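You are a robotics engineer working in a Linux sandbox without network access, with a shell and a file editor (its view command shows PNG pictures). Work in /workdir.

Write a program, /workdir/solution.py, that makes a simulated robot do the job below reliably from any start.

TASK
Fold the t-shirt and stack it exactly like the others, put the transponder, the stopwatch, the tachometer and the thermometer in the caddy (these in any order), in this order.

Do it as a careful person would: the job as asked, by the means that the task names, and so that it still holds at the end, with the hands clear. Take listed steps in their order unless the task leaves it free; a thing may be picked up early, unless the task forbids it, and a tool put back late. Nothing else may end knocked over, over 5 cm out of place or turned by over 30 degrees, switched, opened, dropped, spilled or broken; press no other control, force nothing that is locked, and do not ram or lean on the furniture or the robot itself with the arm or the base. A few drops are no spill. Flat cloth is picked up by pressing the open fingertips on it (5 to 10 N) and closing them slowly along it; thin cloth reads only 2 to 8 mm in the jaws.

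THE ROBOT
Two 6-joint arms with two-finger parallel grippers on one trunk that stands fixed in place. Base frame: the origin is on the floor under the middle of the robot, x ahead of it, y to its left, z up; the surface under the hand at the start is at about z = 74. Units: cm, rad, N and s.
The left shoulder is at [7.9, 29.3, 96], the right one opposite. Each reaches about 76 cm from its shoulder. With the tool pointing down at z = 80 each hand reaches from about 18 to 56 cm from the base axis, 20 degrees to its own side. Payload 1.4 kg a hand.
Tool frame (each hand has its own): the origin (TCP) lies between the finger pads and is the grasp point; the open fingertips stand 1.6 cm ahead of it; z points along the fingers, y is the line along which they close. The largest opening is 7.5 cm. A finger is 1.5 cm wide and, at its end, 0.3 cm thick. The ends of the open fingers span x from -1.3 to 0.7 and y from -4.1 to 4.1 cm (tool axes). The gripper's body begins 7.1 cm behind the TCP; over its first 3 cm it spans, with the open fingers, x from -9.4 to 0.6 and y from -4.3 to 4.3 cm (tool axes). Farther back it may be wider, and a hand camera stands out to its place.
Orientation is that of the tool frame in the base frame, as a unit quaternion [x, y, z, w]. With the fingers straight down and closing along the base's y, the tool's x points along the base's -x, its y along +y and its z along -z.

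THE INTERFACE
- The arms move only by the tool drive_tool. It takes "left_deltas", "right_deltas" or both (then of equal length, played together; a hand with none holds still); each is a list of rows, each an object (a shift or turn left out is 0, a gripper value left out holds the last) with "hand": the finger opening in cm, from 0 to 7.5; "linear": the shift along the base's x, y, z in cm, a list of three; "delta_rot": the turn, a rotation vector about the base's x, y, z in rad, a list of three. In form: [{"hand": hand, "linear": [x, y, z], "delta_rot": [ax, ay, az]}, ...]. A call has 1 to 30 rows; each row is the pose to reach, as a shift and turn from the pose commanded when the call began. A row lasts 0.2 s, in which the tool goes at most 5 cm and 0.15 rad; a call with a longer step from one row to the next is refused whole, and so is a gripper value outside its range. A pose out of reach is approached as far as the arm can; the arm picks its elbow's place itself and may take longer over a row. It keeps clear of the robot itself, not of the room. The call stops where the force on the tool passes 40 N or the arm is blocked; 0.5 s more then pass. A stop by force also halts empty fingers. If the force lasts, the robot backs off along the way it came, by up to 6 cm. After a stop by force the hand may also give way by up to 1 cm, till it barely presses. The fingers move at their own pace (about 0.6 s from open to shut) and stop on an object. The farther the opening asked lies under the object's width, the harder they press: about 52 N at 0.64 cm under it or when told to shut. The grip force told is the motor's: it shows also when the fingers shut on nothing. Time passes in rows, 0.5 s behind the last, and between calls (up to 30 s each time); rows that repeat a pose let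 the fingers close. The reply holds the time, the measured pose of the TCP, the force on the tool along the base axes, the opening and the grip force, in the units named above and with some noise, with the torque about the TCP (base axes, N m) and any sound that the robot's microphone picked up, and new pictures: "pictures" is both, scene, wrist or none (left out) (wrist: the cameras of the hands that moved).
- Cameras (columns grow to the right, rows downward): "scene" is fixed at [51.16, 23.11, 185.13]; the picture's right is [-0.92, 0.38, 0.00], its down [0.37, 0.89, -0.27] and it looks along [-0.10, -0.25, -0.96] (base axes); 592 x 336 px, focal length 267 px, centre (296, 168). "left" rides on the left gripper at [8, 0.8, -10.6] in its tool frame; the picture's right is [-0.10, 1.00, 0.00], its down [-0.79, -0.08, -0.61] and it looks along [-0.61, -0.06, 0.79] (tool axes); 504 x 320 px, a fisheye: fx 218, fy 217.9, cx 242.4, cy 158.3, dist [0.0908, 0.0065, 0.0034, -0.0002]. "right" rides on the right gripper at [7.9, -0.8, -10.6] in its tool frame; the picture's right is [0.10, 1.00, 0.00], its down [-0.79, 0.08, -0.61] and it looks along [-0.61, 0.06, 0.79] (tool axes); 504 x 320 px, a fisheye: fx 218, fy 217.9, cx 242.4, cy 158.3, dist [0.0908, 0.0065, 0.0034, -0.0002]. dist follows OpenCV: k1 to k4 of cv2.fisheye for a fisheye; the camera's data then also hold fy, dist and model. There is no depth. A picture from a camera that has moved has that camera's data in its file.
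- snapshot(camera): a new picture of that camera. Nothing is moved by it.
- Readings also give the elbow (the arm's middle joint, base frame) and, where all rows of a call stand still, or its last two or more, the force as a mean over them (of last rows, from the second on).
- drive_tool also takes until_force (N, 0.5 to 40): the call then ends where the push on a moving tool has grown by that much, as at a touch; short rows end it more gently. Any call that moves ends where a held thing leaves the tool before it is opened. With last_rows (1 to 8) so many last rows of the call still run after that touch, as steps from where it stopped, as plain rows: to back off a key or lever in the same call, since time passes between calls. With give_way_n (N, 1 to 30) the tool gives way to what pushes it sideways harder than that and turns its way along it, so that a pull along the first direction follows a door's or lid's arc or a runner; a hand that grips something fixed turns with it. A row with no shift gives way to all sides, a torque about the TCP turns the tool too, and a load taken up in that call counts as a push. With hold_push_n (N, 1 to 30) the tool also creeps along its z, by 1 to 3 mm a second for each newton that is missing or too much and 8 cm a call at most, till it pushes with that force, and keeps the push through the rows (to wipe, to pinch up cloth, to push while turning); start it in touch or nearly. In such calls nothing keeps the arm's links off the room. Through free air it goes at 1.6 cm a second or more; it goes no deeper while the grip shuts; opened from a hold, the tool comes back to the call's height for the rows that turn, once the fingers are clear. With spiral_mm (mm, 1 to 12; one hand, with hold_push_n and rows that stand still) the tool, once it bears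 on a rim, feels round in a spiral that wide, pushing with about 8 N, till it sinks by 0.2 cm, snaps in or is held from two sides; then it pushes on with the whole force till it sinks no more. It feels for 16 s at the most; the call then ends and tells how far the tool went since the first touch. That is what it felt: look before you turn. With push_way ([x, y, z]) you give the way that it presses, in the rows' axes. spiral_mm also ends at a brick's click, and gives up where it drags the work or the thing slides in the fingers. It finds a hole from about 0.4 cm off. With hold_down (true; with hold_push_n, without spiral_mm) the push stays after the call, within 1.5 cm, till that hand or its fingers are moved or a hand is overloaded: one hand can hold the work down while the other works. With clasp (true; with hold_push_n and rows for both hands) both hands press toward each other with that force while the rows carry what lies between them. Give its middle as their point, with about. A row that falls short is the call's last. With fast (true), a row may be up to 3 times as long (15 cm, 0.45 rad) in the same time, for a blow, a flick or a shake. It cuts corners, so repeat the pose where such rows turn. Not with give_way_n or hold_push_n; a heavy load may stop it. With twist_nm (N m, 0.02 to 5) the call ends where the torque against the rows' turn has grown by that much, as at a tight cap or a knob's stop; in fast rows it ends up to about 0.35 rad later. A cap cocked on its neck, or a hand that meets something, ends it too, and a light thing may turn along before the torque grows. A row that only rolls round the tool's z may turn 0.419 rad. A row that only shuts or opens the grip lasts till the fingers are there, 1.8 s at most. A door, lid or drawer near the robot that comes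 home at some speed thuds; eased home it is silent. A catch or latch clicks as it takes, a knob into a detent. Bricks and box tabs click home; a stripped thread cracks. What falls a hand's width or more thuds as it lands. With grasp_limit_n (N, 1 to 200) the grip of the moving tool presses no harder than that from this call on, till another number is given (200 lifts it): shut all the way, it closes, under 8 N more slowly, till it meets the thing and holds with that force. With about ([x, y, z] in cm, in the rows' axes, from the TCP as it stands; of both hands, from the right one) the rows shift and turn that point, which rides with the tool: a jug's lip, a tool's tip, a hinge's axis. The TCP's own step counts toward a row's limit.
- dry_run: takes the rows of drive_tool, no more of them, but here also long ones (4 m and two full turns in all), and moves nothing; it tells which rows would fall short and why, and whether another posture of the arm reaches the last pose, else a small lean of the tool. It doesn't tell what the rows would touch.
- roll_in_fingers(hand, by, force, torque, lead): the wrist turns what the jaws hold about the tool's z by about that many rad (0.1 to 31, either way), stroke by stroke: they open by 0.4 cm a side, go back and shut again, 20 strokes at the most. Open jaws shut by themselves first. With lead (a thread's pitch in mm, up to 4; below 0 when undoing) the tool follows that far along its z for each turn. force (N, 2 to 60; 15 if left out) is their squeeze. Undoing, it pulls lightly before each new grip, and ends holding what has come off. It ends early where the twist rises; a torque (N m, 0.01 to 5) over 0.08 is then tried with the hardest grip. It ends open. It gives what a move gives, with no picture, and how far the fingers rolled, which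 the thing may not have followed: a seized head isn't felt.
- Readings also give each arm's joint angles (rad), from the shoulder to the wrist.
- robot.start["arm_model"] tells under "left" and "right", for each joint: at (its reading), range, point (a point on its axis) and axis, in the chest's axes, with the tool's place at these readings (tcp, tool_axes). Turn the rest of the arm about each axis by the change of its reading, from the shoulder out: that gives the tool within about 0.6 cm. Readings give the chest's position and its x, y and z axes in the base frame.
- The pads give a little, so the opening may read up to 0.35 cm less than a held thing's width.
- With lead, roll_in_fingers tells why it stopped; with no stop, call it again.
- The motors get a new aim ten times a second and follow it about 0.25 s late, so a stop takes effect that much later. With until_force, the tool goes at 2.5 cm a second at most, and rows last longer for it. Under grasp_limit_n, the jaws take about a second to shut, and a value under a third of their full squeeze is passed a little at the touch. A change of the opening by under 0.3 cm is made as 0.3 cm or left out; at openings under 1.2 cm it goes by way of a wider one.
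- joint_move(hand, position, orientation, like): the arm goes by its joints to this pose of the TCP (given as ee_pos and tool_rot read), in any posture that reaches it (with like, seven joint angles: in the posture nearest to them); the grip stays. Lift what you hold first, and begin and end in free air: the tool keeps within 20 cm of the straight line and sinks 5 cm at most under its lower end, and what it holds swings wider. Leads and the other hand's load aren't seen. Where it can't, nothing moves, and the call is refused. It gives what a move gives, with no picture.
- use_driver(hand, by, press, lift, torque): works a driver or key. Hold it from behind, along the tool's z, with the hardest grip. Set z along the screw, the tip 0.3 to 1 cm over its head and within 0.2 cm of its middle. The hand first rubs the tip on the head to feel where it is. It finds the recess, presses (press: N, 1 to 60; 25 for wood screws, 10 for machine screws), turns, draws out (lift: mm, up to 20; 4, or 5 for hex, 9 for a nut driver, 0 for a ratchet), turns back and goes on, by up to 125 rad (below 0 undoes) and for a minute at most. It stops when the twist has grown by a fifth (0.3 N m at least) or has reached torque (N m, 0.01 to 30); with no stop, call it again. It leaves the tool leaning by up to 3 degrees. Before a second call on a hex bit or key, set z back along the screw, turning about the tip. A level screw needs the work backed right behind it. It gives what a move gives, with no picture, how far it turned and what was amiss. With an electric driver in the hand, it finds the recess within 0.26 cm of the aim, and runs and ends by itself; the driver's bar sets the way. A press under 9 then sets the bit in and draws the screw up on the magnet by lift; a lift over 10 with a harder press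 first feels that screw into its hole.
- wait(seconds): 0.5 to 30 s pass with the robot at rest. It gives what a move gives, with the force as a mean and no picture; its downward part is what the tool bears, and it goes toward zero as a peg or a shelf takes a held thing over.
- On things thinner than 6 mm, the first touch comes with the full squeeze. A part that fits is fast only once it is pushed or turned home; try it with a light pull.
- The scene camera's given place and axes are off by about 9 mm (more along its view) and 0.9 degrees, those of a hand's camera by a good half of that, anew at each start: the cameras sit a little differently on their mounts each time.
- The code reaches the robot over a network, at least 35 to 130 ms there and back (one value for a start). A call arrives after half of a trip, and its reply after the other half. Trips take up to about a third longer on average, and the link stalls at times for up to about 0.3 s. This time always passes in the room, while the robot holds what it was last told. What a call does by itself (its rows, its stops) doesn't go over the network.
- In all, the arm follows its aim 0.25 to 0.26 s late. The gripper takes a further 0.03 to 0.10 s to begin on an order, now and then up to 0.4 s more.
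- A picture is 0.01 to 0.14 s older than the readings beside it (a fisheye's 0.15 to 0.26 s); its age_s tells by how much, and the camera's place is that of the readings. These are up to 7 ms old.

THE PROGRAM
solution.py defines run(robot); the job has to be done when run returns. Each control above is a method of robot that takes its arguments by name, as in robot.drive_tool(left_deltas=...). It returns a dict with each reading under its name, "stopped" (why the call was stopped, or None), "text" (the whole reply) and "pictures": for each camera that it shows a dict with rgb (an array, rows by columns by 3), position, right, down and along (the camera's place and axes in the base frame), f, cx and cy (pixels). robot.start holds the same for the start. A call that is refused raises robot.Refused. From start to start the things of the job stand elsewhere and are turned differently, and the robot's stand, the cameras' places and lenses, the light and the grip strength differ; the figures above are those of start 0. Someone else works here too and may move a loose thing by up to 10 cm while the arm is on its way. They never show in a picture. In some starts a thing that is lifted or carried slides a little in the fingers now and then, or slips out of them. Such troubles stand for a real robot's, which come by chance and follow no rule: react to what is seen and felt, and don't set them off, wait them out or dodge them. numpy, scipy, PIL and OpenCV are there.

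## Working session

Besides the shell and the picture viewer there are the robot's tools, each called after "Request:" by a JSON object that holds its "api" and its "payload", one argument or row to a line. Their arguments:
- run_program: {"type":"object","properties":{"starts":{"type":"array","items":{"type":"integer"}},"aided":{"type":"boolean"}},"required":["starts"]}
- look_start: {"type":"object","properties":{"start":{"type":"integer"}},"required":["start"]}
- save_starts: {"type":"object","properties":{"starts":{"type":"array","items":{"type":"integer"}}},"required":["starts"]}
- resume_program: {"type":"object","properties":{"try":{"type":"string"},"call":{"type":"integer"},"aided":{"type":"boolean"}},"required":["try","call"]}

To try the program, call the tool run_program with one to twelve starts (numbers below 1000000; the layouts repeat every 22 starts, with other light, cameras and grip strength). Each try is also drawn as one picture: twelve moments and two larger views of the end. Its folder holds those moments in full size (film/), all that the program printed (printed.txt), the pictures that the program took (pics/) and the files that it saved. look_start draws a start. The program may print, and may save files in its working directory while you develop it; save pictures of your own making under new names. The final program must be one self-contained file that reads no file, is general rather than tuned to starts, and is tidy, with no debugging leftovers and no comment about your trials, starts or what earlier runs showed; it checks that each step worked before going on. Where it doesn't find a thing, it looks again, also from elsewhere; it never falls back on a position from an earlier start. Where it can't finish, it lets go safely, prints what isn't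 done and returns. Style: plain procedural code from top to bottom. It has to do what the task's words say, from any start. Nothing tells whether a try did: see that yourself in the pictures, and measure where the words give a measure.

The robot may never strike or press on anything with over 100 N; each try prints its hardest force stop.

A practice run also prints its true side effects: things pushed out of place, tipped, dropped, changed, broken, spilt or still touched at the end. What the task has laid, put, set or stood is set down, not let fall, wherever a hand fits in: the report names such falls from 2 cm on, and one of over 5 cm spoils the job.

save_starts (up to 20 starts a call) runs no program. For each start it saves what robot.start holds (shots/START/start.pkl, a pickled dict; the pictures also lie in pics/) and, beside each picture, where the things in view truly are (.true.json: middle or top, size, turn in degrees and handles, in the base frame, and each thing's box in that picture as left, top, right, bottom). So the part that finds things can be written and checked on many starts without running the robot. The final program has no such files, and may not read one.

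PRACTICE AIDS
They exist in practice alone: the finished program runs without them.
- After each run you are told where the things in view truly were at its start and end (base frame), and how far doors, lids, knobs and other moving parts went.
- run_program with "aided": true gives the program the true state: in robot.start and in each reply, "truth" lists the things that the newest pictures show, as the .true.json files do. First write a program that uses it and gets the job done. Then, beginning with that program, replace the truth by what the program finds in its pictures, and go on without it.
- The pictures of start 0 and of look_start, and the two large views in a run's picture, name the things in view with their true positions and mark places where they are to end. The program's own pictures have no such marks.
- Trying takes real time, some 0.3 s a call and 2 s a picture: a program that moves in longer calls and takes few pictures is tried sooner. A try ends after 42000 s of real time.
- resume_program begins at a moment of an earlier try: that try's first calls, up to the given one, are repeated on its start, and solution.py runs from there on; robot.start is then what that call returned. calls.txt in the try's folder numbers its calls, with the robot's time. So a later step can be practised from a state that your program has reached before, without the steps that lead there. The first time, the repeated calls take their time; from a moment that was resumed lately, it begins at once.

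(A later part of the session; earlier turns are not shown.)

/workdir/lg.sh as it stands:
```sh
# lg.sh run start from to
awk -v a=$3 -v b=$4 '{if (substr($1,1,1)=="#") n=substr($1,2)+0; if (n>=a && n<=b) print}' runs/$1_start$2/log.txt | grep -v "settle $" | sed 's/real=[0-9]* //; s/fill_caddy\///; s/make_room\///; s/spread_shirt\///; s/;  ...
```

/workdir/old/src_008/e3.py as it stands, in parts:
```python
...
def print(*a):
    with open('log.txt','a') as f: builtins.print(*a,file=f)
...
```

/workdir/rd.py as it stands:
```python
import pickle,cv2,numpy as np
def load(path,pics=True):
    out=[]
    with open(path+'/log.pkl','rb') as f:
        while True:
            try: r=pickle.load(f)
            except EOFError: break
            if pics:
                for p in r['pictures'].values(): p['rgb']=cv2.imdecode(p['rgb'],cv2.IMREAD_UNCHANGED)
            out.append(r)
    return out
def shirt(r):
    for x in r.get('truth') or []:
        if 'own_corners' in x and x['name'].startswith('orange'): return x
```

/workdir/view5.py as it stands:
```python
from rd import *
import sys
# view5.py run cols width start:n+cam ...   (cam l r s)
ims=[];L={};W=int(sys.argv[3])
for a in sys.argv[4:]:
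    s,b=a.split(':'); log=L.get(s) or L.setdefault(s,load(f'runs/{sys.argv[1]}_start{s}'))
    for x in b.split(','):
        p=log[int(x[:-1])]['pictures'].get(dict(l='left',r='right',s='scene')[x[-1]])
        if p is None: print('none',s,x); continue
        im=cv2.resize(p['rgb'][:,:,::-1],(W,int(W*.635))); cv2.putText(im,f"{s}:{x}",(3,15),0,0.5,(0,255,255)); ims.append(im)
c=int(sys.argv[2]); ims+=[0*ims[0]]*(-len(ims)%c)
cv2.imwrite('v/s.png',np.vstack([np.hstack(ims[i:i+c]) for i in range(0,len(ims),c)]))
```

View /workdir/v/s.png

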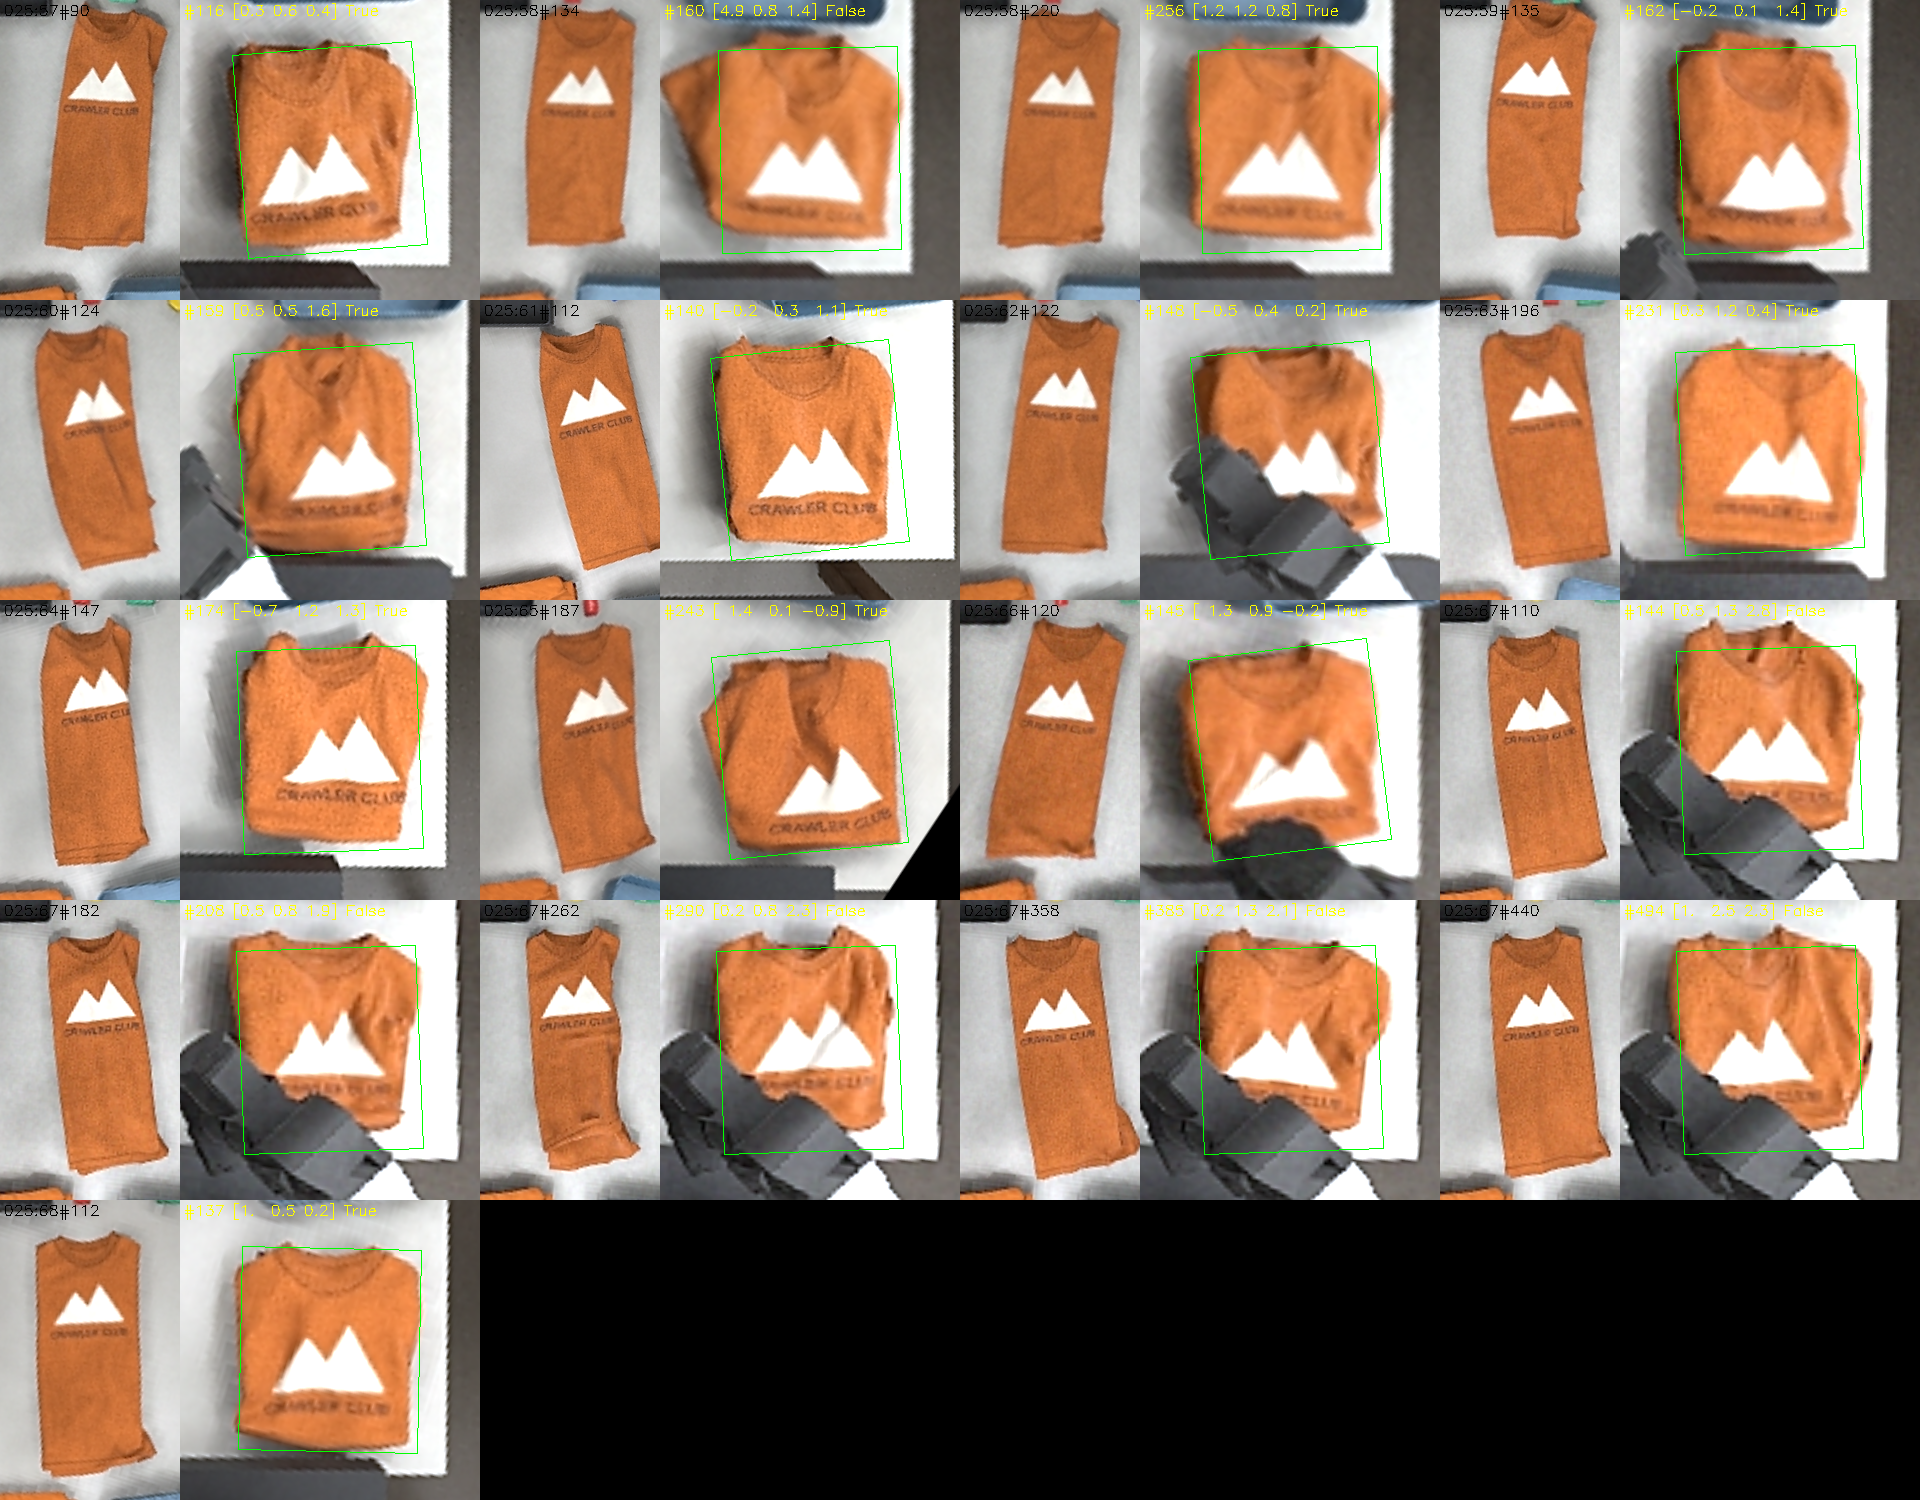

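```bash
cd /workdir && for s in 65 66; do echo == $s; grep -n "fill_caddy\|make_room\|^ITEMS\|^SET" runs/025_start$s/log.txt | grep -v "settle\|overview\|open_and_rise" | sed 's/^[0-9]*://; s/ real=[0-9]*//; s/fill_caddy.//; s/make_room./MR /' | awk '!/t=None/ || /look_at/' | cut -c1-230 | head -$((s==65?75:60)); done
```

```text
== 65
#28 t=None MR look_at_instruments 
ITEMS sto[56.5 42.5]e[0.5 0. ]a15t0 tac[50.5 34.1]e[0.4 0.2]a-4t0 the[68.9 23.3]e[0.6 0.2]a-0t0 tra[48.3 26.1]e[0.3 0.3]a0t0 cad[28.6 31.4]e[ 0.4 -0.3]a-1t0
#29 t=35.8 MR take_instrument L[60.4 22.1 80.8] F[1 0 0] g7.5/0 
#33 t=39.6 MR take_instrument L[59.  20.9 82.1] F[ 4 -1  0] g7.5/0 
ITEMS GRIP True [0.72, 0.18, -0.67] 0.0 0 the[70.8 23.6]e[2.5 0.5]a-2t0
#36 t=43.8 MR take_instrument L[69.2 22.7 78.9] F[0 1 2] g5.41/0 
#37 t=46.6 MR take_instrument/touch_down L[69.2 22.4 75.2] F[ 6 -2  3] g5.38/0 
#40 t=None MR look_at_instruments 
ITEMS sto[56.5 42.5]e[0.5 0. ]a15t0 tac[50.5 34.1]e[0.4 0.2]a-4t0 the[68.9 23.3]e[0.6 0.2]a0t0 tra[48.3 26.1]e[0.3 0.3]a0t0 cad[28.6 31.4]e[ 0.4 -0.3]a-1t0
#41 t=55.2 MR take_instrument L[60.1 23.3 80.7] F[-6  0  0] g7.5/0 
#44 t=57.6 MR take_instrument L[58.9 24.3 82. ] F[ 5  0 -1] g7.5/0 
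ITEMS GRIP True [0.74, -0.1, -0.67] -0.36 0 the[71.1 23.2]e[2.8 0.1]a-3t0
#47 t=61.7 MR take_instrument L[69.5 22.9 78.9] F[1 0 1] g6.0/0 
#48 t=64.5 MR take_instrument/touch_down L[69.3 22.1 75.3] F[-2 -1  6] g5.98/0 
#51 t=None MR look_at_instruments 
ITEMS sto[56.5 42.5]e[0.5 0. ]a15t0 tac[50.5 34.1]e[0.4 0.2]a-4t0 the[68.9 23.3]e[0.6 0.2]a-0t0 tra[48.3 26.1]e[0.3 0.3]a0t0 cad[28.6 31.4]e[ 0.4 -0.3]a-1t0
#52 t=73.5 MR take_instrument L[60.4 21.  80.8] F[-7  2  0] g7.5/0 
#56 t=77.1 MR take_instrument L[58.9 20.7 82.1] F[ 7 -1  0] g7.5/0 
ITEMS GRIP True [0.72, 0.2, -0.67] 0.0 0 the[71.  23.7]e[2.7 0.6]a-1t0
#59 t=81.4 MR take_instrument L[69.3 22.6 78.7] F[0 0 1] g5.41/0 
#60 t=84.7 MR take_instrument/touch_down L[69.7 22.4 75.2] F[ 2 -2  3] g5.38/0 
#63 t=None MR look_at_instruments 
ITEMS sto[56.5 42.5]e[0.5 0. ]a15t0 tac[50.5 34.1]e[0.4 0.2]a-4t0 the[68.7 23.4]e[0.5 0.1]a-1t0 tra[48.3 26.1]e[0.3 0.3]a0t0 cad[28.6 31.4]e[ 0.4 -0.3]a-1t0
#64 t=95.3 MR take_instrument L[60.9 23.3 82.2] F[3 0 0] g7.47/0 
#68 t=99.3 MR take_instrument L[58.5 24.8 82.2] F[4 0 0] g7.47/0 
#71 t=101.9 MR take_instrument L[61.8 24.4 79.7] F[-6  1  0] g7.47/0 
ITEMS GRIP True [0.73, -0.15, -0.67] -0.36 0 the[71.2 22.9]e[ 3.  -0.4]a-3t0
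#74 t=105.7 MR take_instrument L[69.6 22.9 79. ] F[4 0 0] g5.98/0 
#75 t=108.5 MR take_instrument/touch_down L[69.2 21.9 75.3] F[-2  0  8] g5.98/0 
#78 t=None MR look_at_instruments 
ITEMS sto[56.5 42.5]e[0.5 0. ]a15t0 tac[50.5 34.1]e[0.4 0.2]a-4t0 the[68.7 23.3]e[0.4 0.1]a4t0 tra[48.3 26.1]e[0.3 0.3]a0t0 cad[28.6 31.4]e[ 0.4 -0.3]a-1t0
#79 t=117.6 MR take_instrument L[60.6 20.1 81.2] F[ 2 -1  0] g7.45/0 
#83 t=121.7 MR take_instrument L[58.7 21.5 82.2] F[ 5 -2  0] g7.45/0 
ITEMS GRIP True [0.73, 0.14, -0.67] 0.0 0 the[70.9 23.9]e[2.6 0.7]a-1t0
#86 t=125.9 MR take_instrument L[69.3 23.1 79. ] F[ 4 -1  1] g5.36/0 
#87 t=129.0 MR take_instrument/touch_down L[69.2 22.7 75.2] F[1 0 4] g5.34/0 
#245 t=None look_at_instruments 
ITEMS sto[56.5 42.5]e[0.5 0. ]a15t0 tac[50.5 34.1]e[0.4 0.2]a-4t0 the[68.6 23.3]e[0.3 0.1]a4t0 tra[48.3 26.1]e[0.3 0.3]a0t0 cad[28.6 31.4]e[ 0.4 -0.3]a-1t0
#246 t=539.6 take_instrument L[48.4 26.5 85. ] F[-2  0  1] g7.47/0 
ITEMS GRIP True [0.0, 0.0, -1.0] 3.14 0 tra[48.2 25.7]e[ 0.2 -0.1]a-0t0
#249 t=543.3 take_instrument L[48.5 26.3 80.2] F[0 1 0] g5.17/0 
#250 t=545.3 take_instrument/touch_down L[48.1 26.  75.6] F[0 0 0] g5.17/0 
#251 t=547.5 take_instrument L[48.1 25.9 75.5] F[0 1 0] g2.53/29 
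#252 t=548.9 take_instrument L[48.2 26.  79.9] F[ 2 -1  0] g2.53/29 
#253 t=555.2 set_down L[32.1 27.7 81.4] F[ 4  0 -1] g2.53/29 
#254 t=557.4 set_down/touch_down L[31.9 27.4 76.2] F[0 1 0] g2.53/29 
SET [32.1 27.3 74.7] [31.9 27.5 74.7]
#257 t=None look_at_instruments 
ITEMS sto[56.5 42.5]e[0.5 0. ]a15t0 tac[50.5 34.1]e[0.4 0.2]a-4t0 the[68.6 23.3]e[0.3 0.1]a4t0 tra[32.8 28.2]e[0.8 0.6]a-30t0 cad[28.6 31.4]e[ 0.4 -0.3]a-1t0
#258 t=567.0 take_instrument L[59.1 23.8 79.7] F[-5  1  0] g7.5/0 
#262 t=571.0 take_instrument L[59.3 25.5 81.8] F[ 2  0 -1] g7.5/0 
ITEMS GRIP True [0.73, -0.17, -0.67] -0.36 0 the[71.  23.2]e[ 2.7 -0. ]a-4t0
#265 t=575.3 take_instrument L[69.  23.5 78.6] F[2 0 0] g6.0/0 
#266 t=578.2 take_instrument/touch_down L[69.2 22.4 75.3] F[-1 -1  7] g5.98/0 
#269 t=None look_at_instruments 
ITEMS sto[56.5 42.5]e[0.5 0. ]a15t0 tac[50.5 34.1]e[0.4 0.2]a-4t0 the[68.6 23.3]e[0.3 0.1]a4t0 tra[32.7 27.6]e[ 0.7 -0. ]a86t0 cad[28.6 31.4]e[ 0.4 -0.3]a-1t0
#270 t=587.6 take_instrument L[54.2 37.  82.6] F[-6  0 -1] g7.47/0 
ITEMS GRIP True [0.27, 0.6, -0.75] 0.36 0 sto[56.5 43.6]e[0.5 1.1]a3t0
#273 t=591.5 take_instrument L[56.6 42.4 78.9] F[0 0 1] g7.47/0 
#274 t=593.5 take_instrument/touch_down L[56.2 42.3 74.7] F[1 0 4] g7.47/0 
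#275 t=595.7 take_instrument L[56.4 42.3 74.6] F[-1  0  2] g4.67/29 
#276 t=597.1 take_instrument L[56.2 42.4 78.5] F[-4 -1 -1] g4.67/29 
#277 t=600.7 set_aside/set_down L[41.8 28.6 78.3] F[1 1 0] g4.67/29 
#278 t=602.7 set_aside/set_down/touch_down L[41.7 28.3 74.2] F[-1  0  3] g4.62/26 
SET [42.6 28.  74.3] [42.3 28.2 74.5]
#281 t=None look_at_instruments 
ITEMS sto[42.1 28.5]e[0.5 0.2]a-1t0 tac[50.5 34.1]e[0.4 0.2]a-4t0 the[68.6 23.3]e[0.3 0.1]a4t0 tra[32.7 28.4]e[0.7 0.8]a-30t0 cad[28.6 31.4]e[ 0.4 -0.3]a-1t0
#282 t=610.5 take_instrument L[50.6 34.  85.1] F[-6  0  0] g7.5/0 
ITEMS GRIP True [0.0, 0.0, -1.0] -3.14 0 tac[50.3 34. ]e[0.2 0.1]a-1t0
#286 t=615.2 take_instrument L[50.6 33.9 80. ] F[0 0 1] g6.0/0 
#287 t=617.2 take_instrument/touch_down L[50.2 33.8 75.5] F[ 5 -1  0] g6.0/0 
#288 t=619.3 take_instrument L[50.2 33.6 75.4] F[-1 -1  1] g3.36/29 
#289 t=620.7 take_instrument L[50.3 33.8 79.7] F[ 5 -1 -2] g3.36/29 
#290 t=627.4 set_down L[25.3 33.2 81.6] F[ 2 -1  0] g3.36/28 
#291 t=628.2 set_down L[25.2 33.1 81.6] F[1 0 0] g3.36/28 
== 66
#25 t=None MR look_at_instruments 
ITEMS sto[52.  40.1]e[0.1 0. ]a4t0 tac[40.6 41.1]e[0.3 1.2]a-6t0 the[63.8 26.2]e[-0.1  0.2]a-4t0 tra[40.2 29. ]e[0.1 0. ]a2t0 cad[28.5 37.2]e[0.3 0.5]a-0t0
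#26 t=33.4 MR take_instrument L[58.9 31.8 83. ] F[5 1 0] g7.5/0 
ITEMS GRIP True [0.4, -0.4, -0.83] -2.96 0 the[64.2 26. ]e[0.3 0. ]a-1t0
#30 t=38.4 MR take_instrument L[62.5 28.1 79.4] F[-4  0  0] g5.6/0 
#31 t=40.5 MR take_instrument/touch_down L[62.7 28.1 75.6] F[0 1 4] g5.6/0 
#32 t=42.8 MR take_instrument L[62.8 28.2 75.6] F[-2  0  3] g2.74/31 
#33 t=44.3 MR take_instrument L[62.6 28.2 79.2] F[-6 -1  0] g2.74/31 
#34 t=46.9 MR set_aside/set_down L[58.8 34.2 79.2] F[2 0 0] g2.74/30 
#35 t=49.0 MR set_aside/set_down/touch_down L[58.9 34.4 75.4] F[-1  0  5] g2.74/31 
SET [59.5 34.5 74.3] [59.4 34.5 74.4]
#38 t=None MR look_at_instruments 
ITEMS sto[52.  40.1]e[0.1 0. ]a0t0 tac[40.6 41.1]e[0.3 1.2]a4t0 the[60.9 34.3]e[-0.4 -0. ]a-3t0 tra[40.2 29.1]e[0.1 0.1]a-1t0 cad[28.5 37.2]e[0.3 0.5]a-1t0
#39 t=57.5 MR take_instrument L[40.4 29.2 84.8] F[-5  0 -1] g7.48/0 
ITEMS GRIP True [0.0, 0.0, -1.0] -1.57 0 tra[40.2 29.1]e[0.1 0.1]a-2t0
#42 t=61.1 MR take_instrument L[40.6 29.1 80.2] F[0 0 0] g5.96/0 
#43 t=63.2 MR take_instrument/touch_down L[40.6 29.1 75.6] F[0 0 0] g5.96/0 
#44 t=65.5 MR take_instrument L[40.6 29.1 75.6] F[ 1 -1  1] g3.33/31 
#45 t=66.8 MR take_instrument L[40.5 29.1 80. ] F[-2  0 -1] g3.33/30 
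#46 t=69.0 MR set_aside/set_down L[47.  34.2 80.5] F[-2 -1  1] g3.33/31 
#47 t=71.0 MR set_aside/set_down/touch_down L[46.8 34.4 75.6] F[1 0 1] g3.33/30 
SET [46.5 34.5 74.3] [46.3 34.4 74.1]
#50 t=None MR look_at_instruments 
ITEMS sto[52.  40.1]e[0.1 0. ]a-3t0 tac[40.5 41. ]e[0.2 1.1]a4t0 the[61.  34.2]e[-0.3 -0.1]a-2t0 tra[46.3 34.1]e[ 0.1 -0.1]a-0t0 cad[28.5 37.2]e[0.3 0.5]a-0t0
#147 t=None look_at_instruments 
ITEMS sto[52.1 40.1]e[0.2 0. ]a4t0 tac[40.5 41.1]e[0.2 1.2]a2t0 the[61.  34.2]e[-0.3 -0.1]a-3t0 tra[46.3 34.1]e[ 0.1 -0.1]a-0t0 cad[28.5 37.2]e[0.3 0.5]a-0t0
#148 t=341.3 take_instrument L[46.1 34.  84.8] F[-4 -1  1] g7.5/0 
ITEMS GRIP True [0.0, 0.0, -1.0] 0.0 0 tra[46.2 34.7]e[-0.   0.5]a-0t0
#151 t=344.8 take_instrument L[46.5 34.7 80.2] F[ 1 -1  2] g5.21/0 
#152 t=346.9 take_instrument/touch_down L[46.2 34.8 75.6] F[1 1 3] g5.21/0 
#153 t=349.2 take_instrument L[46.2 34.8 75.6] F[-3 -1  3] g2.52/31 
#154 t=350.7 take_instrument L[46.3 34.6 80. ] F[-2  1 -2] g2.52/31 
#155 t=353.4 set_down L[32.3 33.4 81.4] F[ 1  0 -1] g2.52/30 
#156 t=355.7 set_down/touch_down L[32.1 33.1 76. ] F[-3  0  1] g2.52/30 
SET [32.1 33.2 74.7] [31.8 33.1 74.5]
#159 t=None look_at_instruments 
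ITEMS sto[52.  40.1]e[0.1 0. ]a-3t0 tac[40.6 41. ]e[0.3 1.1]a1t0 the[61.  34.2]e[-0.3 -0.1]a1t0 tra[32.1 32.4]e[ 0.1 -0.2]a-0t0 cad[28.4 37.2]e[0.2 0.5]a0t0
#160 t=365.1 take_instrument L[57.6 33.8 84.2] F[-8 -1 -2] g7.48/0 
ITEMS GRIP True [0.35, 0.01, -0.94] 0.0 0 the[61.3 34.6]e[-0.   0.3]a-1t0
#164 t=369.6 take_instrument L[61.1 34.4 79.8] F[-4 -1  1] g5.38/0 
#165 t=371.8 take_instrument/touch_down L[60.9 34.4 75.6] F[ 3 -1  3] g5.38/0 
#166 t=374.1 take_instrument L[60.9 34.5 75.7] F[8 2 2] g2.74/31 
#167 t=375.6 take_instrument L[61.  34.5 79.4] F[-6 -1  0] g2.74/30 
#168 t=380.1 set_down L[31.6 39.  81.2] F[2 0 0] g2.74/30 
#169 t=382.4 set_down/touch_down L[31.6 39.1 76. ] F[-1  0  3] g2.74/31 
SET [31.5 39.7 74.7] [31.4 39.7 74.8]
#172 t=None look_at_instruments 
ITEMS sto[52.1 40.1]e[0.2 0. ]a4t0 tac[40.6 41.1]e[0.3 1.2]a1t0 the[31.7 38.8]e[ 0.  -0.7]a2t0 tra[32.5 32.3]e[ 0.  -0.3]a0t0 cad[29.1 37.2]e[0.3 0.5]a-2t0
#173 t=392.9 take_instrument L[52.6 39.9 85.1] F[-9 -3 -1] g7.5/0 
ITEMS GRIP True [0.06, 0.1, -0.99] 0.0 0 sto[52.  40.8]e[0.1 0.7]a-1t0
#177 t=397.4 take_instrument L[52.3 40.5 79.6] F[-6 -2  0] g7.5/0 
#178 t=399.5 take_instrument/touch_down L[52.1 40.7 75.7] F[0 1 3] g7.5/0 
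#179 t=402.1 take_instrument L[52.1 40.7 75.7] F[2 1 2] g4.7/25 
#180 t=403.6 take_instrument L[51.9 40.7 79.9] F[-2 -1 -1] g4.7/26 
#181 t=407.1 set_down L[26.6 33.9 81.3] F[ 1 -1 -1] g4.7/26 
#182 t=409.4 set_down/touch_down L[26.3 34.1 76. ] F[ 0 -1  0] g4.7/26 
SET [26.4 34.3 74.7] [26.1 34.3 74.7]
#185 t=None look_at_instruments 
ITEMS sto[26.8 33.5]e[0.1 0.1]a1t0 tac[40.5 41.1]e[0.2 1.2]a-0t0 the[32.1 38.9]e[ 0.  -0.5]a-4t0 tra[32.9 32.4]e[ 0.  -0.1]a1t0 cad[29.6 37.2]e[0.4 0.6]a-2t0
#186 t=420.3 take_instrument L[40.8 39.5 84.8] F[1 0 0] g7.48/0 
```

```bash
cd /workdir && export OMP_NUM_THREADS=1 && f(){ grep "fill_caddy\|^ITEMS\|^SET" runs/025_start$1/log.txt | grep -v "settle\|overview\|open_and_rise\|t=None" | sed 's/ real=[0-9]*//; s/fill_caddy.//; s/sto.*\(tac[^ ]* *[^ ]*e.*\) the.*cad/\1 cad/' | cut -c1-230; }; f 66 | awk '/^#186/{p=1} p' | head -40; echo; f 65 | awk '/^#29[1-9]/{p=1} p' | grep -v "^ITEMS tac" | tail -50; python view5.py 025 3 630 65:35l,31l,245s 66:188l,185s,184s
```

```text
#186 t=420.3 take_instrument L[40.8 39.5 84.8] F[1 0 0] g7.48/0 
ITEMS GRIP True [0.0, 0.0, -1.0] -2.78 0 tac[40.1 40.8]e[-0.2  0.9]a0t0
#189 t=428.4 take_instrument L[40.2 40.4 79.2] F[2 0 1] g6.58/0 
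#190 t=430.5 take_instrument/touch_down L[40.5 40.5 78.8] F[-2 -3 21] g6.58/1 
ITEMS tac[40.5 41.1]e[0.2 1.2]a2t0 cad[29.6 37.2]e[0.4 0.6]a-2t0
#194 t=440.6 take_instrument L[40.8 39.5 84.8] F[-1 -2  0] g7.5/0 
#197 t=443.4 take_instrument L[40.9 39.3 88.5] F[ 0  1 -2] g7.5/0 
ITEMS GRIP True [0.0, 0.12, -0.99] 0.18 0 tac[40.1 40.6]e[-0.2  0.7]a-0t0
#201 t=448.6 take_instrument L[40.5 40.4 80. ] F[0 0 1] g6.19/0 
#202 t=450.8 take_instrument/touch_down L[40.5 40.4 78.9] F[ 0  1 23] g6.22/1 
ITEMS sto[26.8 33.5]e[0.1 0.1]a1t0 tac[40.5 41. ]e[0.2 1.1]a1t0 the[32.2 38.9]e[ 0.1 -0.5]a-0t0 tra[32.9 32.3]e[ 0.  -0.2]a1t0 cad[29.6 37.2]e[0.4 0.6]a-2t0
#206 t=460.8 take_instrument L[38.7 40.5 84.7] F[-3 -1  0] g7.48/0 
ITEMS GRIP True [0.21, 0.01, -0.98] -0.38 0.17 tac[40.6 40.7]e[0.3 0.8]a-1t0
#209 t=464.7 take_instrument L[40.7 40.4 80. ] F[-1  0  0] g5.46/0 
#210 t=466.8 take_instrument/touch_down L[41.1 40.5 77.8] F[-2  0 16] g5.46/0 
ITEMS sto[26.7 33.3]e[0.2 0. ]a1t0 tac[40.2 41. ]e[0.2 1.2]a-8t0 the[32.  38.7]e[ 0.1 -0.7]a3t0 tra[32.8 32.3]e[ 0.1 -0.2]a-5t0 cad[29.4 37.2]e[0.4 0.6]a-3t0
#214 t=476.0 take_instrument L[40.5 40.8 85. ] F[-6 -2 -1] g7.5/0 
ITEMS GRIP True [-0.0, 0.46, -0.89] 0.18 0 tac[40.1 40.3]e[0.1 0.5]a-1t0
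#218 t=481.9 take_instrument L[39.9 37.8 79.3] F[2 0 0] g6.19/0 
#219 t=484.1 take_instrument/touch_down L[39.9 37.8 78.8] F[-3 -4 24] g6.22/1 
ITEMS sto[26.6 33.4]e[ 0.1 -0. ]a1t0 tac[40.2 41. ]e[0.2 1.2]a-8t0 the[32.  38.8]e[ 0.1 -0.6]a0t0 tra[32.7 32.3]e[ 0.  -0.2]a1t0 cad[29.4 37.2]e[0.4 0.6]a-2t0
#223 t=493.9 take_instrument L[40.3 40.7 84.9] F[-5 -2  0] g7.45/0 
ITEMS GRIP True [-0.04, 0.58, -0.81] 0.44 0.17 tac[40.1 40.4]e[0.1 0.6]a-1t0
#227 t=500.3 take_instrument L[40.  37.9 79.5] F[ 2  1 -1] g7.06/0 
#228 t=502.4 take_instrument/touch_down L[40.2 37.8 79.1] F[-3 -6 27] g7.06/0 
ITEMS tac[40.2 40.9]e[0.2 1.1]a3t0 cad[29.4 37.2]e[0.4 0.6]a-3t0
#232 t=514.4 take_instrument L[41.  36.9 84.2] F[-3  0  0] g7.5/0 
ITEMS GRIP True [0.09, -0.22, -0.97] -2.6 0 tac[39.7 40.6]e[-0.3  0.8]a1t0
#235 t=523.0 take_instrument L[39.9 40.4 79.5] F[1 0 0] g7.11/0 
#236 t=525.1 take_instrument/touch_down L[40.1 40.6 78.9] F[-1  0 23] g7.11/0 
ITEMS sto[26.6 33.4]e[0.1 0. ]a1t0 tac[40.2 41. ]e[0.2 1.2]a3t0 the[32.  38.8]e[ 0.1 -0.6]a-0t0 tra[32.7 32.3]e[ 0.  -0.2]a1t0 cad[29.4 37.2]e[0.4 0.6]a-2t0
#240 t=536.6 take_instrument L[41. 37. 84.] F[-1  0  0] g7.5/0 
ITEMS GRIP True [0.0, 0.0, -1.0] -0.18 0 tac[39.7 40.6]e[-0.3  0.8]a1t0
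#243 t=541.5 take_instrument L[40.  40.4 79.8] F[-1 -1  1] g6.19/0 
#244 t=543.6 take_instrument/touch_down L[40.2 40.5 79. ] F[-3 -1 20] g6.22/1 
ITEMS sto[26.6 33.4]e[0.1 0. ]a1t0 tac[40.2 41. ]e[0.2 1.2]a-8t0 the[32.  38.8]e[ 0.1 -0.6]a-0t0 tra[32.7 32.3]e[ 0.  -0.2]a1t0 cad[29.4 37.2]e[0.4 0.6]a-3t0

ITEMS GRIP True [0.0, 0.0, -1.0] -3.14 0 sto[42.  28.3]e[0.4 0. ]a-2t0
#318 t=671.9 take_instrument L[42.4 28.6 80.5] F[ 0 -1  0] g7.47/0 
#319 t=673.9 take_instrument/touch_down L[42.2 28.5 76. ] F[1 0 1] g7.47/0 
#320 t=676.1 take_instrument L[42.  28.5 75.8] F[1 0 0] g4.69/29 
#321 t=677.4 take_instrument L[42.1 28.5 80.3] F[ 0  0 -2] g4.69/30 
#322 t=682.8 set_down L[25.3 27.5 81.4] F[1 0 0] g4.69/29 
#323 t=685.0 set_down/touch_down L[25.2 27.3 76.2] F[0 0 0] g4.69/29 
SET [25.3 27.2 74.7] [25.2 27.4 74.7]
#327 t=693.2 look_at_instruments L[24.6 28.9 96.2] F[0 0 1] g7.5/0 
ITEMS sto[26.  27.4]e[0.6 0.2]a-1t0 tac[25.7 34. ]e[0.7 0.1]a-0t0 the[68.8 23.5]e[ 0.6 -0.3]a-1t0 tra[32.6 27.5]e[ 0.6 -0.1]a-1t0 cad[28.6 31.4]e[ 0.4 -0.3]a-1t0
#330 t=697.5 take_instrument L[60.3 27.3 79.9] F[-5 -1  1] g7.5/0 
#333 t=700.2 take_instrument L[59.7 28.1 82.3] F[ 5  0 -1] g7.5/0 
ITEMS GRIP True [0.62, -0.42, -0.67] 2.6 0 the[70.6 23. ]e[ 2.4 -0.8]a-4t0
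#336 t=704.4 take_instrument L[68.6 24.1 78.3] F[6 0 1] g6.39/0 
#337 t=707.9 take_instrument/touch_down L[68.4 21.8 75.6] F[-6  0 10] g6.37/0 
#341 t=715.9 look_at_instruments L[24.7 28.8 96.2] F[0 0 1] g7.5/0 
ITEMS sto[26.  27.4]e[0.6 0.2]a-1t0 tac[25.7 34. ]e[0.7 0.1]a0t0 the[68.6 23.5]e[ 0.4 -0.3]a-1t0 tra[32.6 27.5]e[ 0.6 -0.1]a-0t0 cad[28.6 31.4]e[ 0.4 -0.3]a-1t0
#344 t=720.2 take_instrument L[59.3 25.1 79.6] F[-5  0  1] g7.5/0 
#347 t=722.9 take_instrument L[59.4 25.9 81.8] F[ 4 -2 -2] g7.5/0 
ITEMS GRIP True [0.73, -0.16, -0.67] 2.96 0 the[70.9 23.6]e[ 2.7 -0.2]a-3t0
#350 t=727.1 take_instrument L[68.7 24.3 78.4] F[-2  0  1] g5.59/0 
#351 t=730.4 take_instrument/touch_down L[69.3 22.6 75.3] F[ 1 -2  6] g5.59/0 
#355 t=739.3 look_at_instruments L[24.6 28.8 96.3] F[0 0 1] g7.45/0 
ITEMS sto[26.  27.4]e[0.6 0.2]a-1t0 tac[25.7 34. ]e[0.7 0.1]a-0t0 the[68.8 23.5]e[ 0.6 -0.3]a-1t0 tra[32.6 27.5]e[ 0.6 -0.1]a0t0 cad[28.6 31.4]e[ 0.4 -0.3]a-1t0
#358 t=743.7 take_instrument L[59.3 25.2 79.7] F[-5  0  1] g7.45/0 
#361 t=746.9 take_instrument L[62.2 28.8 83.3] F[-2 -1  0] g7.45/0 
ITEMS GRIP True [0.63, -0.4, -0.67] 2.6 0 the[70.4 23.2]e[ 2.2 -0.6]a-2t0
#364 t=750.8 take_instrument L[68.7 24.1 79.1] F[5 0 0] g6.44/0 
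#365 t=753.8 take_instrument/touch_down L[68.  22.6 75.4] F[-4  1 10] g6.44/0 
#369 t=761.7 look_at_instruments L[24.7 28.8 96.3] F[ 0 -1  1] g7.47/0 
ITEMS sto[26.  27.4]e[0.6 0.2]a-1t0 tac[25.7 34. ]e[0.7 0.1]a-1t0 the[68.9 23.5]e[ 0.7 -0.3]a-1t0 tra[32.6 27.5]e[ 0.6 -0.1]a-2t0 cad[28.6 31.4]e[ 0.4 -0.3]a-1t0
#372 t=766.1 take_instrument L[60.9 25.3 82. ] F[-7 -1 -1] g7.47/0 
#376 t=769.9 take_instrument L[58.9 25.9 83.3] F[ 5  0 -1] g7.47/0 
ITEMS GRIP True [0.63, -0.39, -0.67] 2.6 0 the[70.6 23.8]e[2.4 0. ]a-2t0
#380 t=775.5 take_instrument L[68.8 24.3 78.7] F[ 9  0 -1] g6.37/0 
#381 t=778.6 take_instrument/touch_down L[68.2 23.4 75.4] F[-4  0  9] g6.37/0 
#385 t=786.1 look_at_instruments L[24.6 28.7 96.3] F[0 0 1] g7.5/0 
ITEMS sto[26.  27.4]e[0.6 0.2]a-1t0 tac[25.7 34. ]e[0.7 0.1]a-0t0 the[69.  23.4]e[ 0.8 -0.4]a-1t0 tra[32.7 27.5]e[ 0.7 -0.1]a1t0 cad[28.6 31.4]e[ 0.4 -0.3]a-1t0
#388 t=790.7 take_instrument L[61.2 25.1 82.2] F[-7  1  1] g7.5/0 
#392 t=794.5 take_instrument L[59.  26.  83.4] F[ 5  0 -1] g7.5/0 
ITEMS GRIP True [0.68, 0.17, -0.72] -3.12 -0.3 the[70.4 23.9]e[2.2 0.1]a-2t0
#396 t=799.9 take_instrument L[67.8 24.6 78. ] F[ 6 -1  0] g5.59/0 
#397 t=801.9 take_instrument/touch_down L[68.1 24.2 74.9] F[-5  1  8] g5.59/0 
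#398 t=803.9 take_instrument L[68.2 24.  74.7] F[-9  1  6] g2.92/28 
#399 t=805.5 take_instrument L[67.8 24.3 77.7] F[-8  1  0] g2.78/29 
#400 t=808.4 set_aside/set_down L[53.8 28.1 77.3] F[-4  0 -1] g2.78/30 
#401 t=810.5 set_aside/set_down/touch_down L[55.8 28.1 74.8] F[-2 -1  4] g2.76/29 
SET [55.6 28.  74.3] [56.3 28.2 75.2]
#405 t=817.7 look_at_instruments L[24.7 28.7 96.2] F[ 1 -1  0] g7.5/0 
ITEMS sto[26.  27.4]e[0.6 0.2]a-1t0 tac[25.7 34. ]e[0.7 0.1]a-1t0 the[57.2 28. ]e[ 0.6 -0.3]a-1t0 tra[32.7 27.5]e[ 0.7 -0.1]a-0t0 cad[28.6 31.4]e[ 0.4 -0.3]a-1t0
none 65 31l
none 66 184s
```

```bash
cd /workdir && export OMP_NUM_THREADS=1 && python view5.py 025 3 630 66:188l,200l,185s,242l 65:35l,379l; python - <<'EOF'
from rd import *
L=load('runs/025_start66',False)
for x in L[185]['truth']:
    if x['name'] in('caddy','race caddy','tachometer'): print(x)
import numpy as np
from scipy.spatial.transform import Rotation
np.set_printoptions(precision=2,suppress=True,linewidth=200)
for n in (190,202,210,219,228,236,244):
    r=L[n]; R=Rotation.from_quat(r['left_tool_rot']).as_matrix(); print(n,r['left_ee_pos'],r['left_joint angles'],R[:,0],R[:,1],R[:,2],r['left_wrist_torque'],r['left_ft_force'])
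print(L[185]['rig']['fixes'])
print(load('runs/025_start65',False)[245]['rig']['fixes'])
EOF
```

```text
{'name': 'race caddy', 'top': [29.2, 36.6, 74.4], 'size': [15.4, 15.4], 'yaw': -90.0}
{'name': 'tachometer', 'centre': [40.3, 39.9, 74.9], 'size': [3.4, 6.4, 1.9], 'yaw': 169.0, 'tilt': 0, 'foot_top_z': [74.0, 75.9]}
{'name': 'caddy', 'centre': [29.2, 36.6, 75.7], 'size': [16.0, 16.0, 3.5], 'yaw': -90.0, 'tilt': 0, 'foot_top_z': [74.0, 77.5]}
190 [40.49, 40.51, 78.79] [-0.171, 0.576, 0.0, 1.89, 0.7, 1.574, -1.569] [-0.17  0.98  0.  ] [ 0.98  0.17 -0.02] [-0.02 -0.   -1.  ] [-0.26, 0.69, 0.11] [-1.8, -2.8, 21.1]
202 [40.51, 40.39, 78.92] [-0.363, 0.59, 0.0, 1.841, 0.691, 1.66, 1.178] [-0.03 -1.   -0.09] [-1.    0.03  0.02] [-0.01  0.09 -1.  ] [-0.01, 0.77, 0.03] [0.2, 0.9, 23.0]
210 [41.1, 40.52, 77.78] [-0.398, 0.583, 0.0, 1.925, 0.459, 1.485, 0.6] [-0.54 -0.84 -0.1 ] [-0.82  0.55 -0.17] [ 0.19 -0.01 -0.98] [0.31, 0.4, 0.05] [-2.0, 0.1, 15.9]
219 [39.94, 37.79, 78.76] [-0.115, 0.517, 0.0, 1.983, 0.611, 2.053, 1.415] [-0.04 -0.89 -0.46] [-1.    0.02  0.04] [-0.03  0.46 -0.89] [0.04, 0.71, 0.26] [-3.0, -3.6, 24.2]
228 [40.19, 37.8, 79.13] [-0.038, 0.532, 0.0, 1.979, 0.684, 2.206, 1.812] [ 0.24 -0.77 -0.59] [-0.97 -0.23 -0.09] [-0.07  0.59 -0.8 ] [-0.21, 0.81, 0.26] [-2.8, -6.1, 27.0]
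236 [40.08, 40.62, 78.94] [-0.298, 0.548, 0.0, 1.899, 0.684, 1.321, -1.443] [-0.4   0.88 -0.25] [ 0.91  0.41 -0.02] [ 0.08 -0.23 -0.97] [-0.22, 0.76, -0.11] [-1.2, 0.0, 23.2]
244 [40.17, 40.5, 78.98] [-0.398, 0.658, 0.0, 1.742, 0.77, 1.555, 0.86] [-0.31 -0.95  0.03] [-0.95  0.31  0.01] [-0.02 -0.03 -1.  ] [0.27, 0.57, -0.02] [-3.0, -0.7, 20.4]
{'scene': array([ 0.1 , -0.43, -0.42, -0.01, -0.  , -0.01]), 'left': array([ 0.  ,  0.01, -0.  , -0.03,  0.02, -0.  ,  0.83,  0.09,  0.02, -0.  ,  0.  ,  0.  , -0.91, -0.27,  0.4 ]), 'right': array([-0.02,  0.  , -0.01, -0.01,  0.02,  0.01,  0.05, -0.07,  0.12, -0.  , -0.  ,  0.  , -0.35,  0.03, -0.06])}
{'scene': array([ 0.28,  0.01, -0.24, -0.  , -0.  , -0.02]), 'left': array([ 0.01,  0.01, -0.01, -0.11,  0.02, -0.01,  0.39, -0.11, -0.04, -0.  , -0.  , -0.  , -2.9 , -0.32,  0.51]), 'right': array([-0.01, -0.02,  0.01, -0.06, -0.02,  0.04, -0.56,  0.36, -0.17, -0.  , -0.01, -0.  , -1.1 ,  0.53, -0.11])}
```

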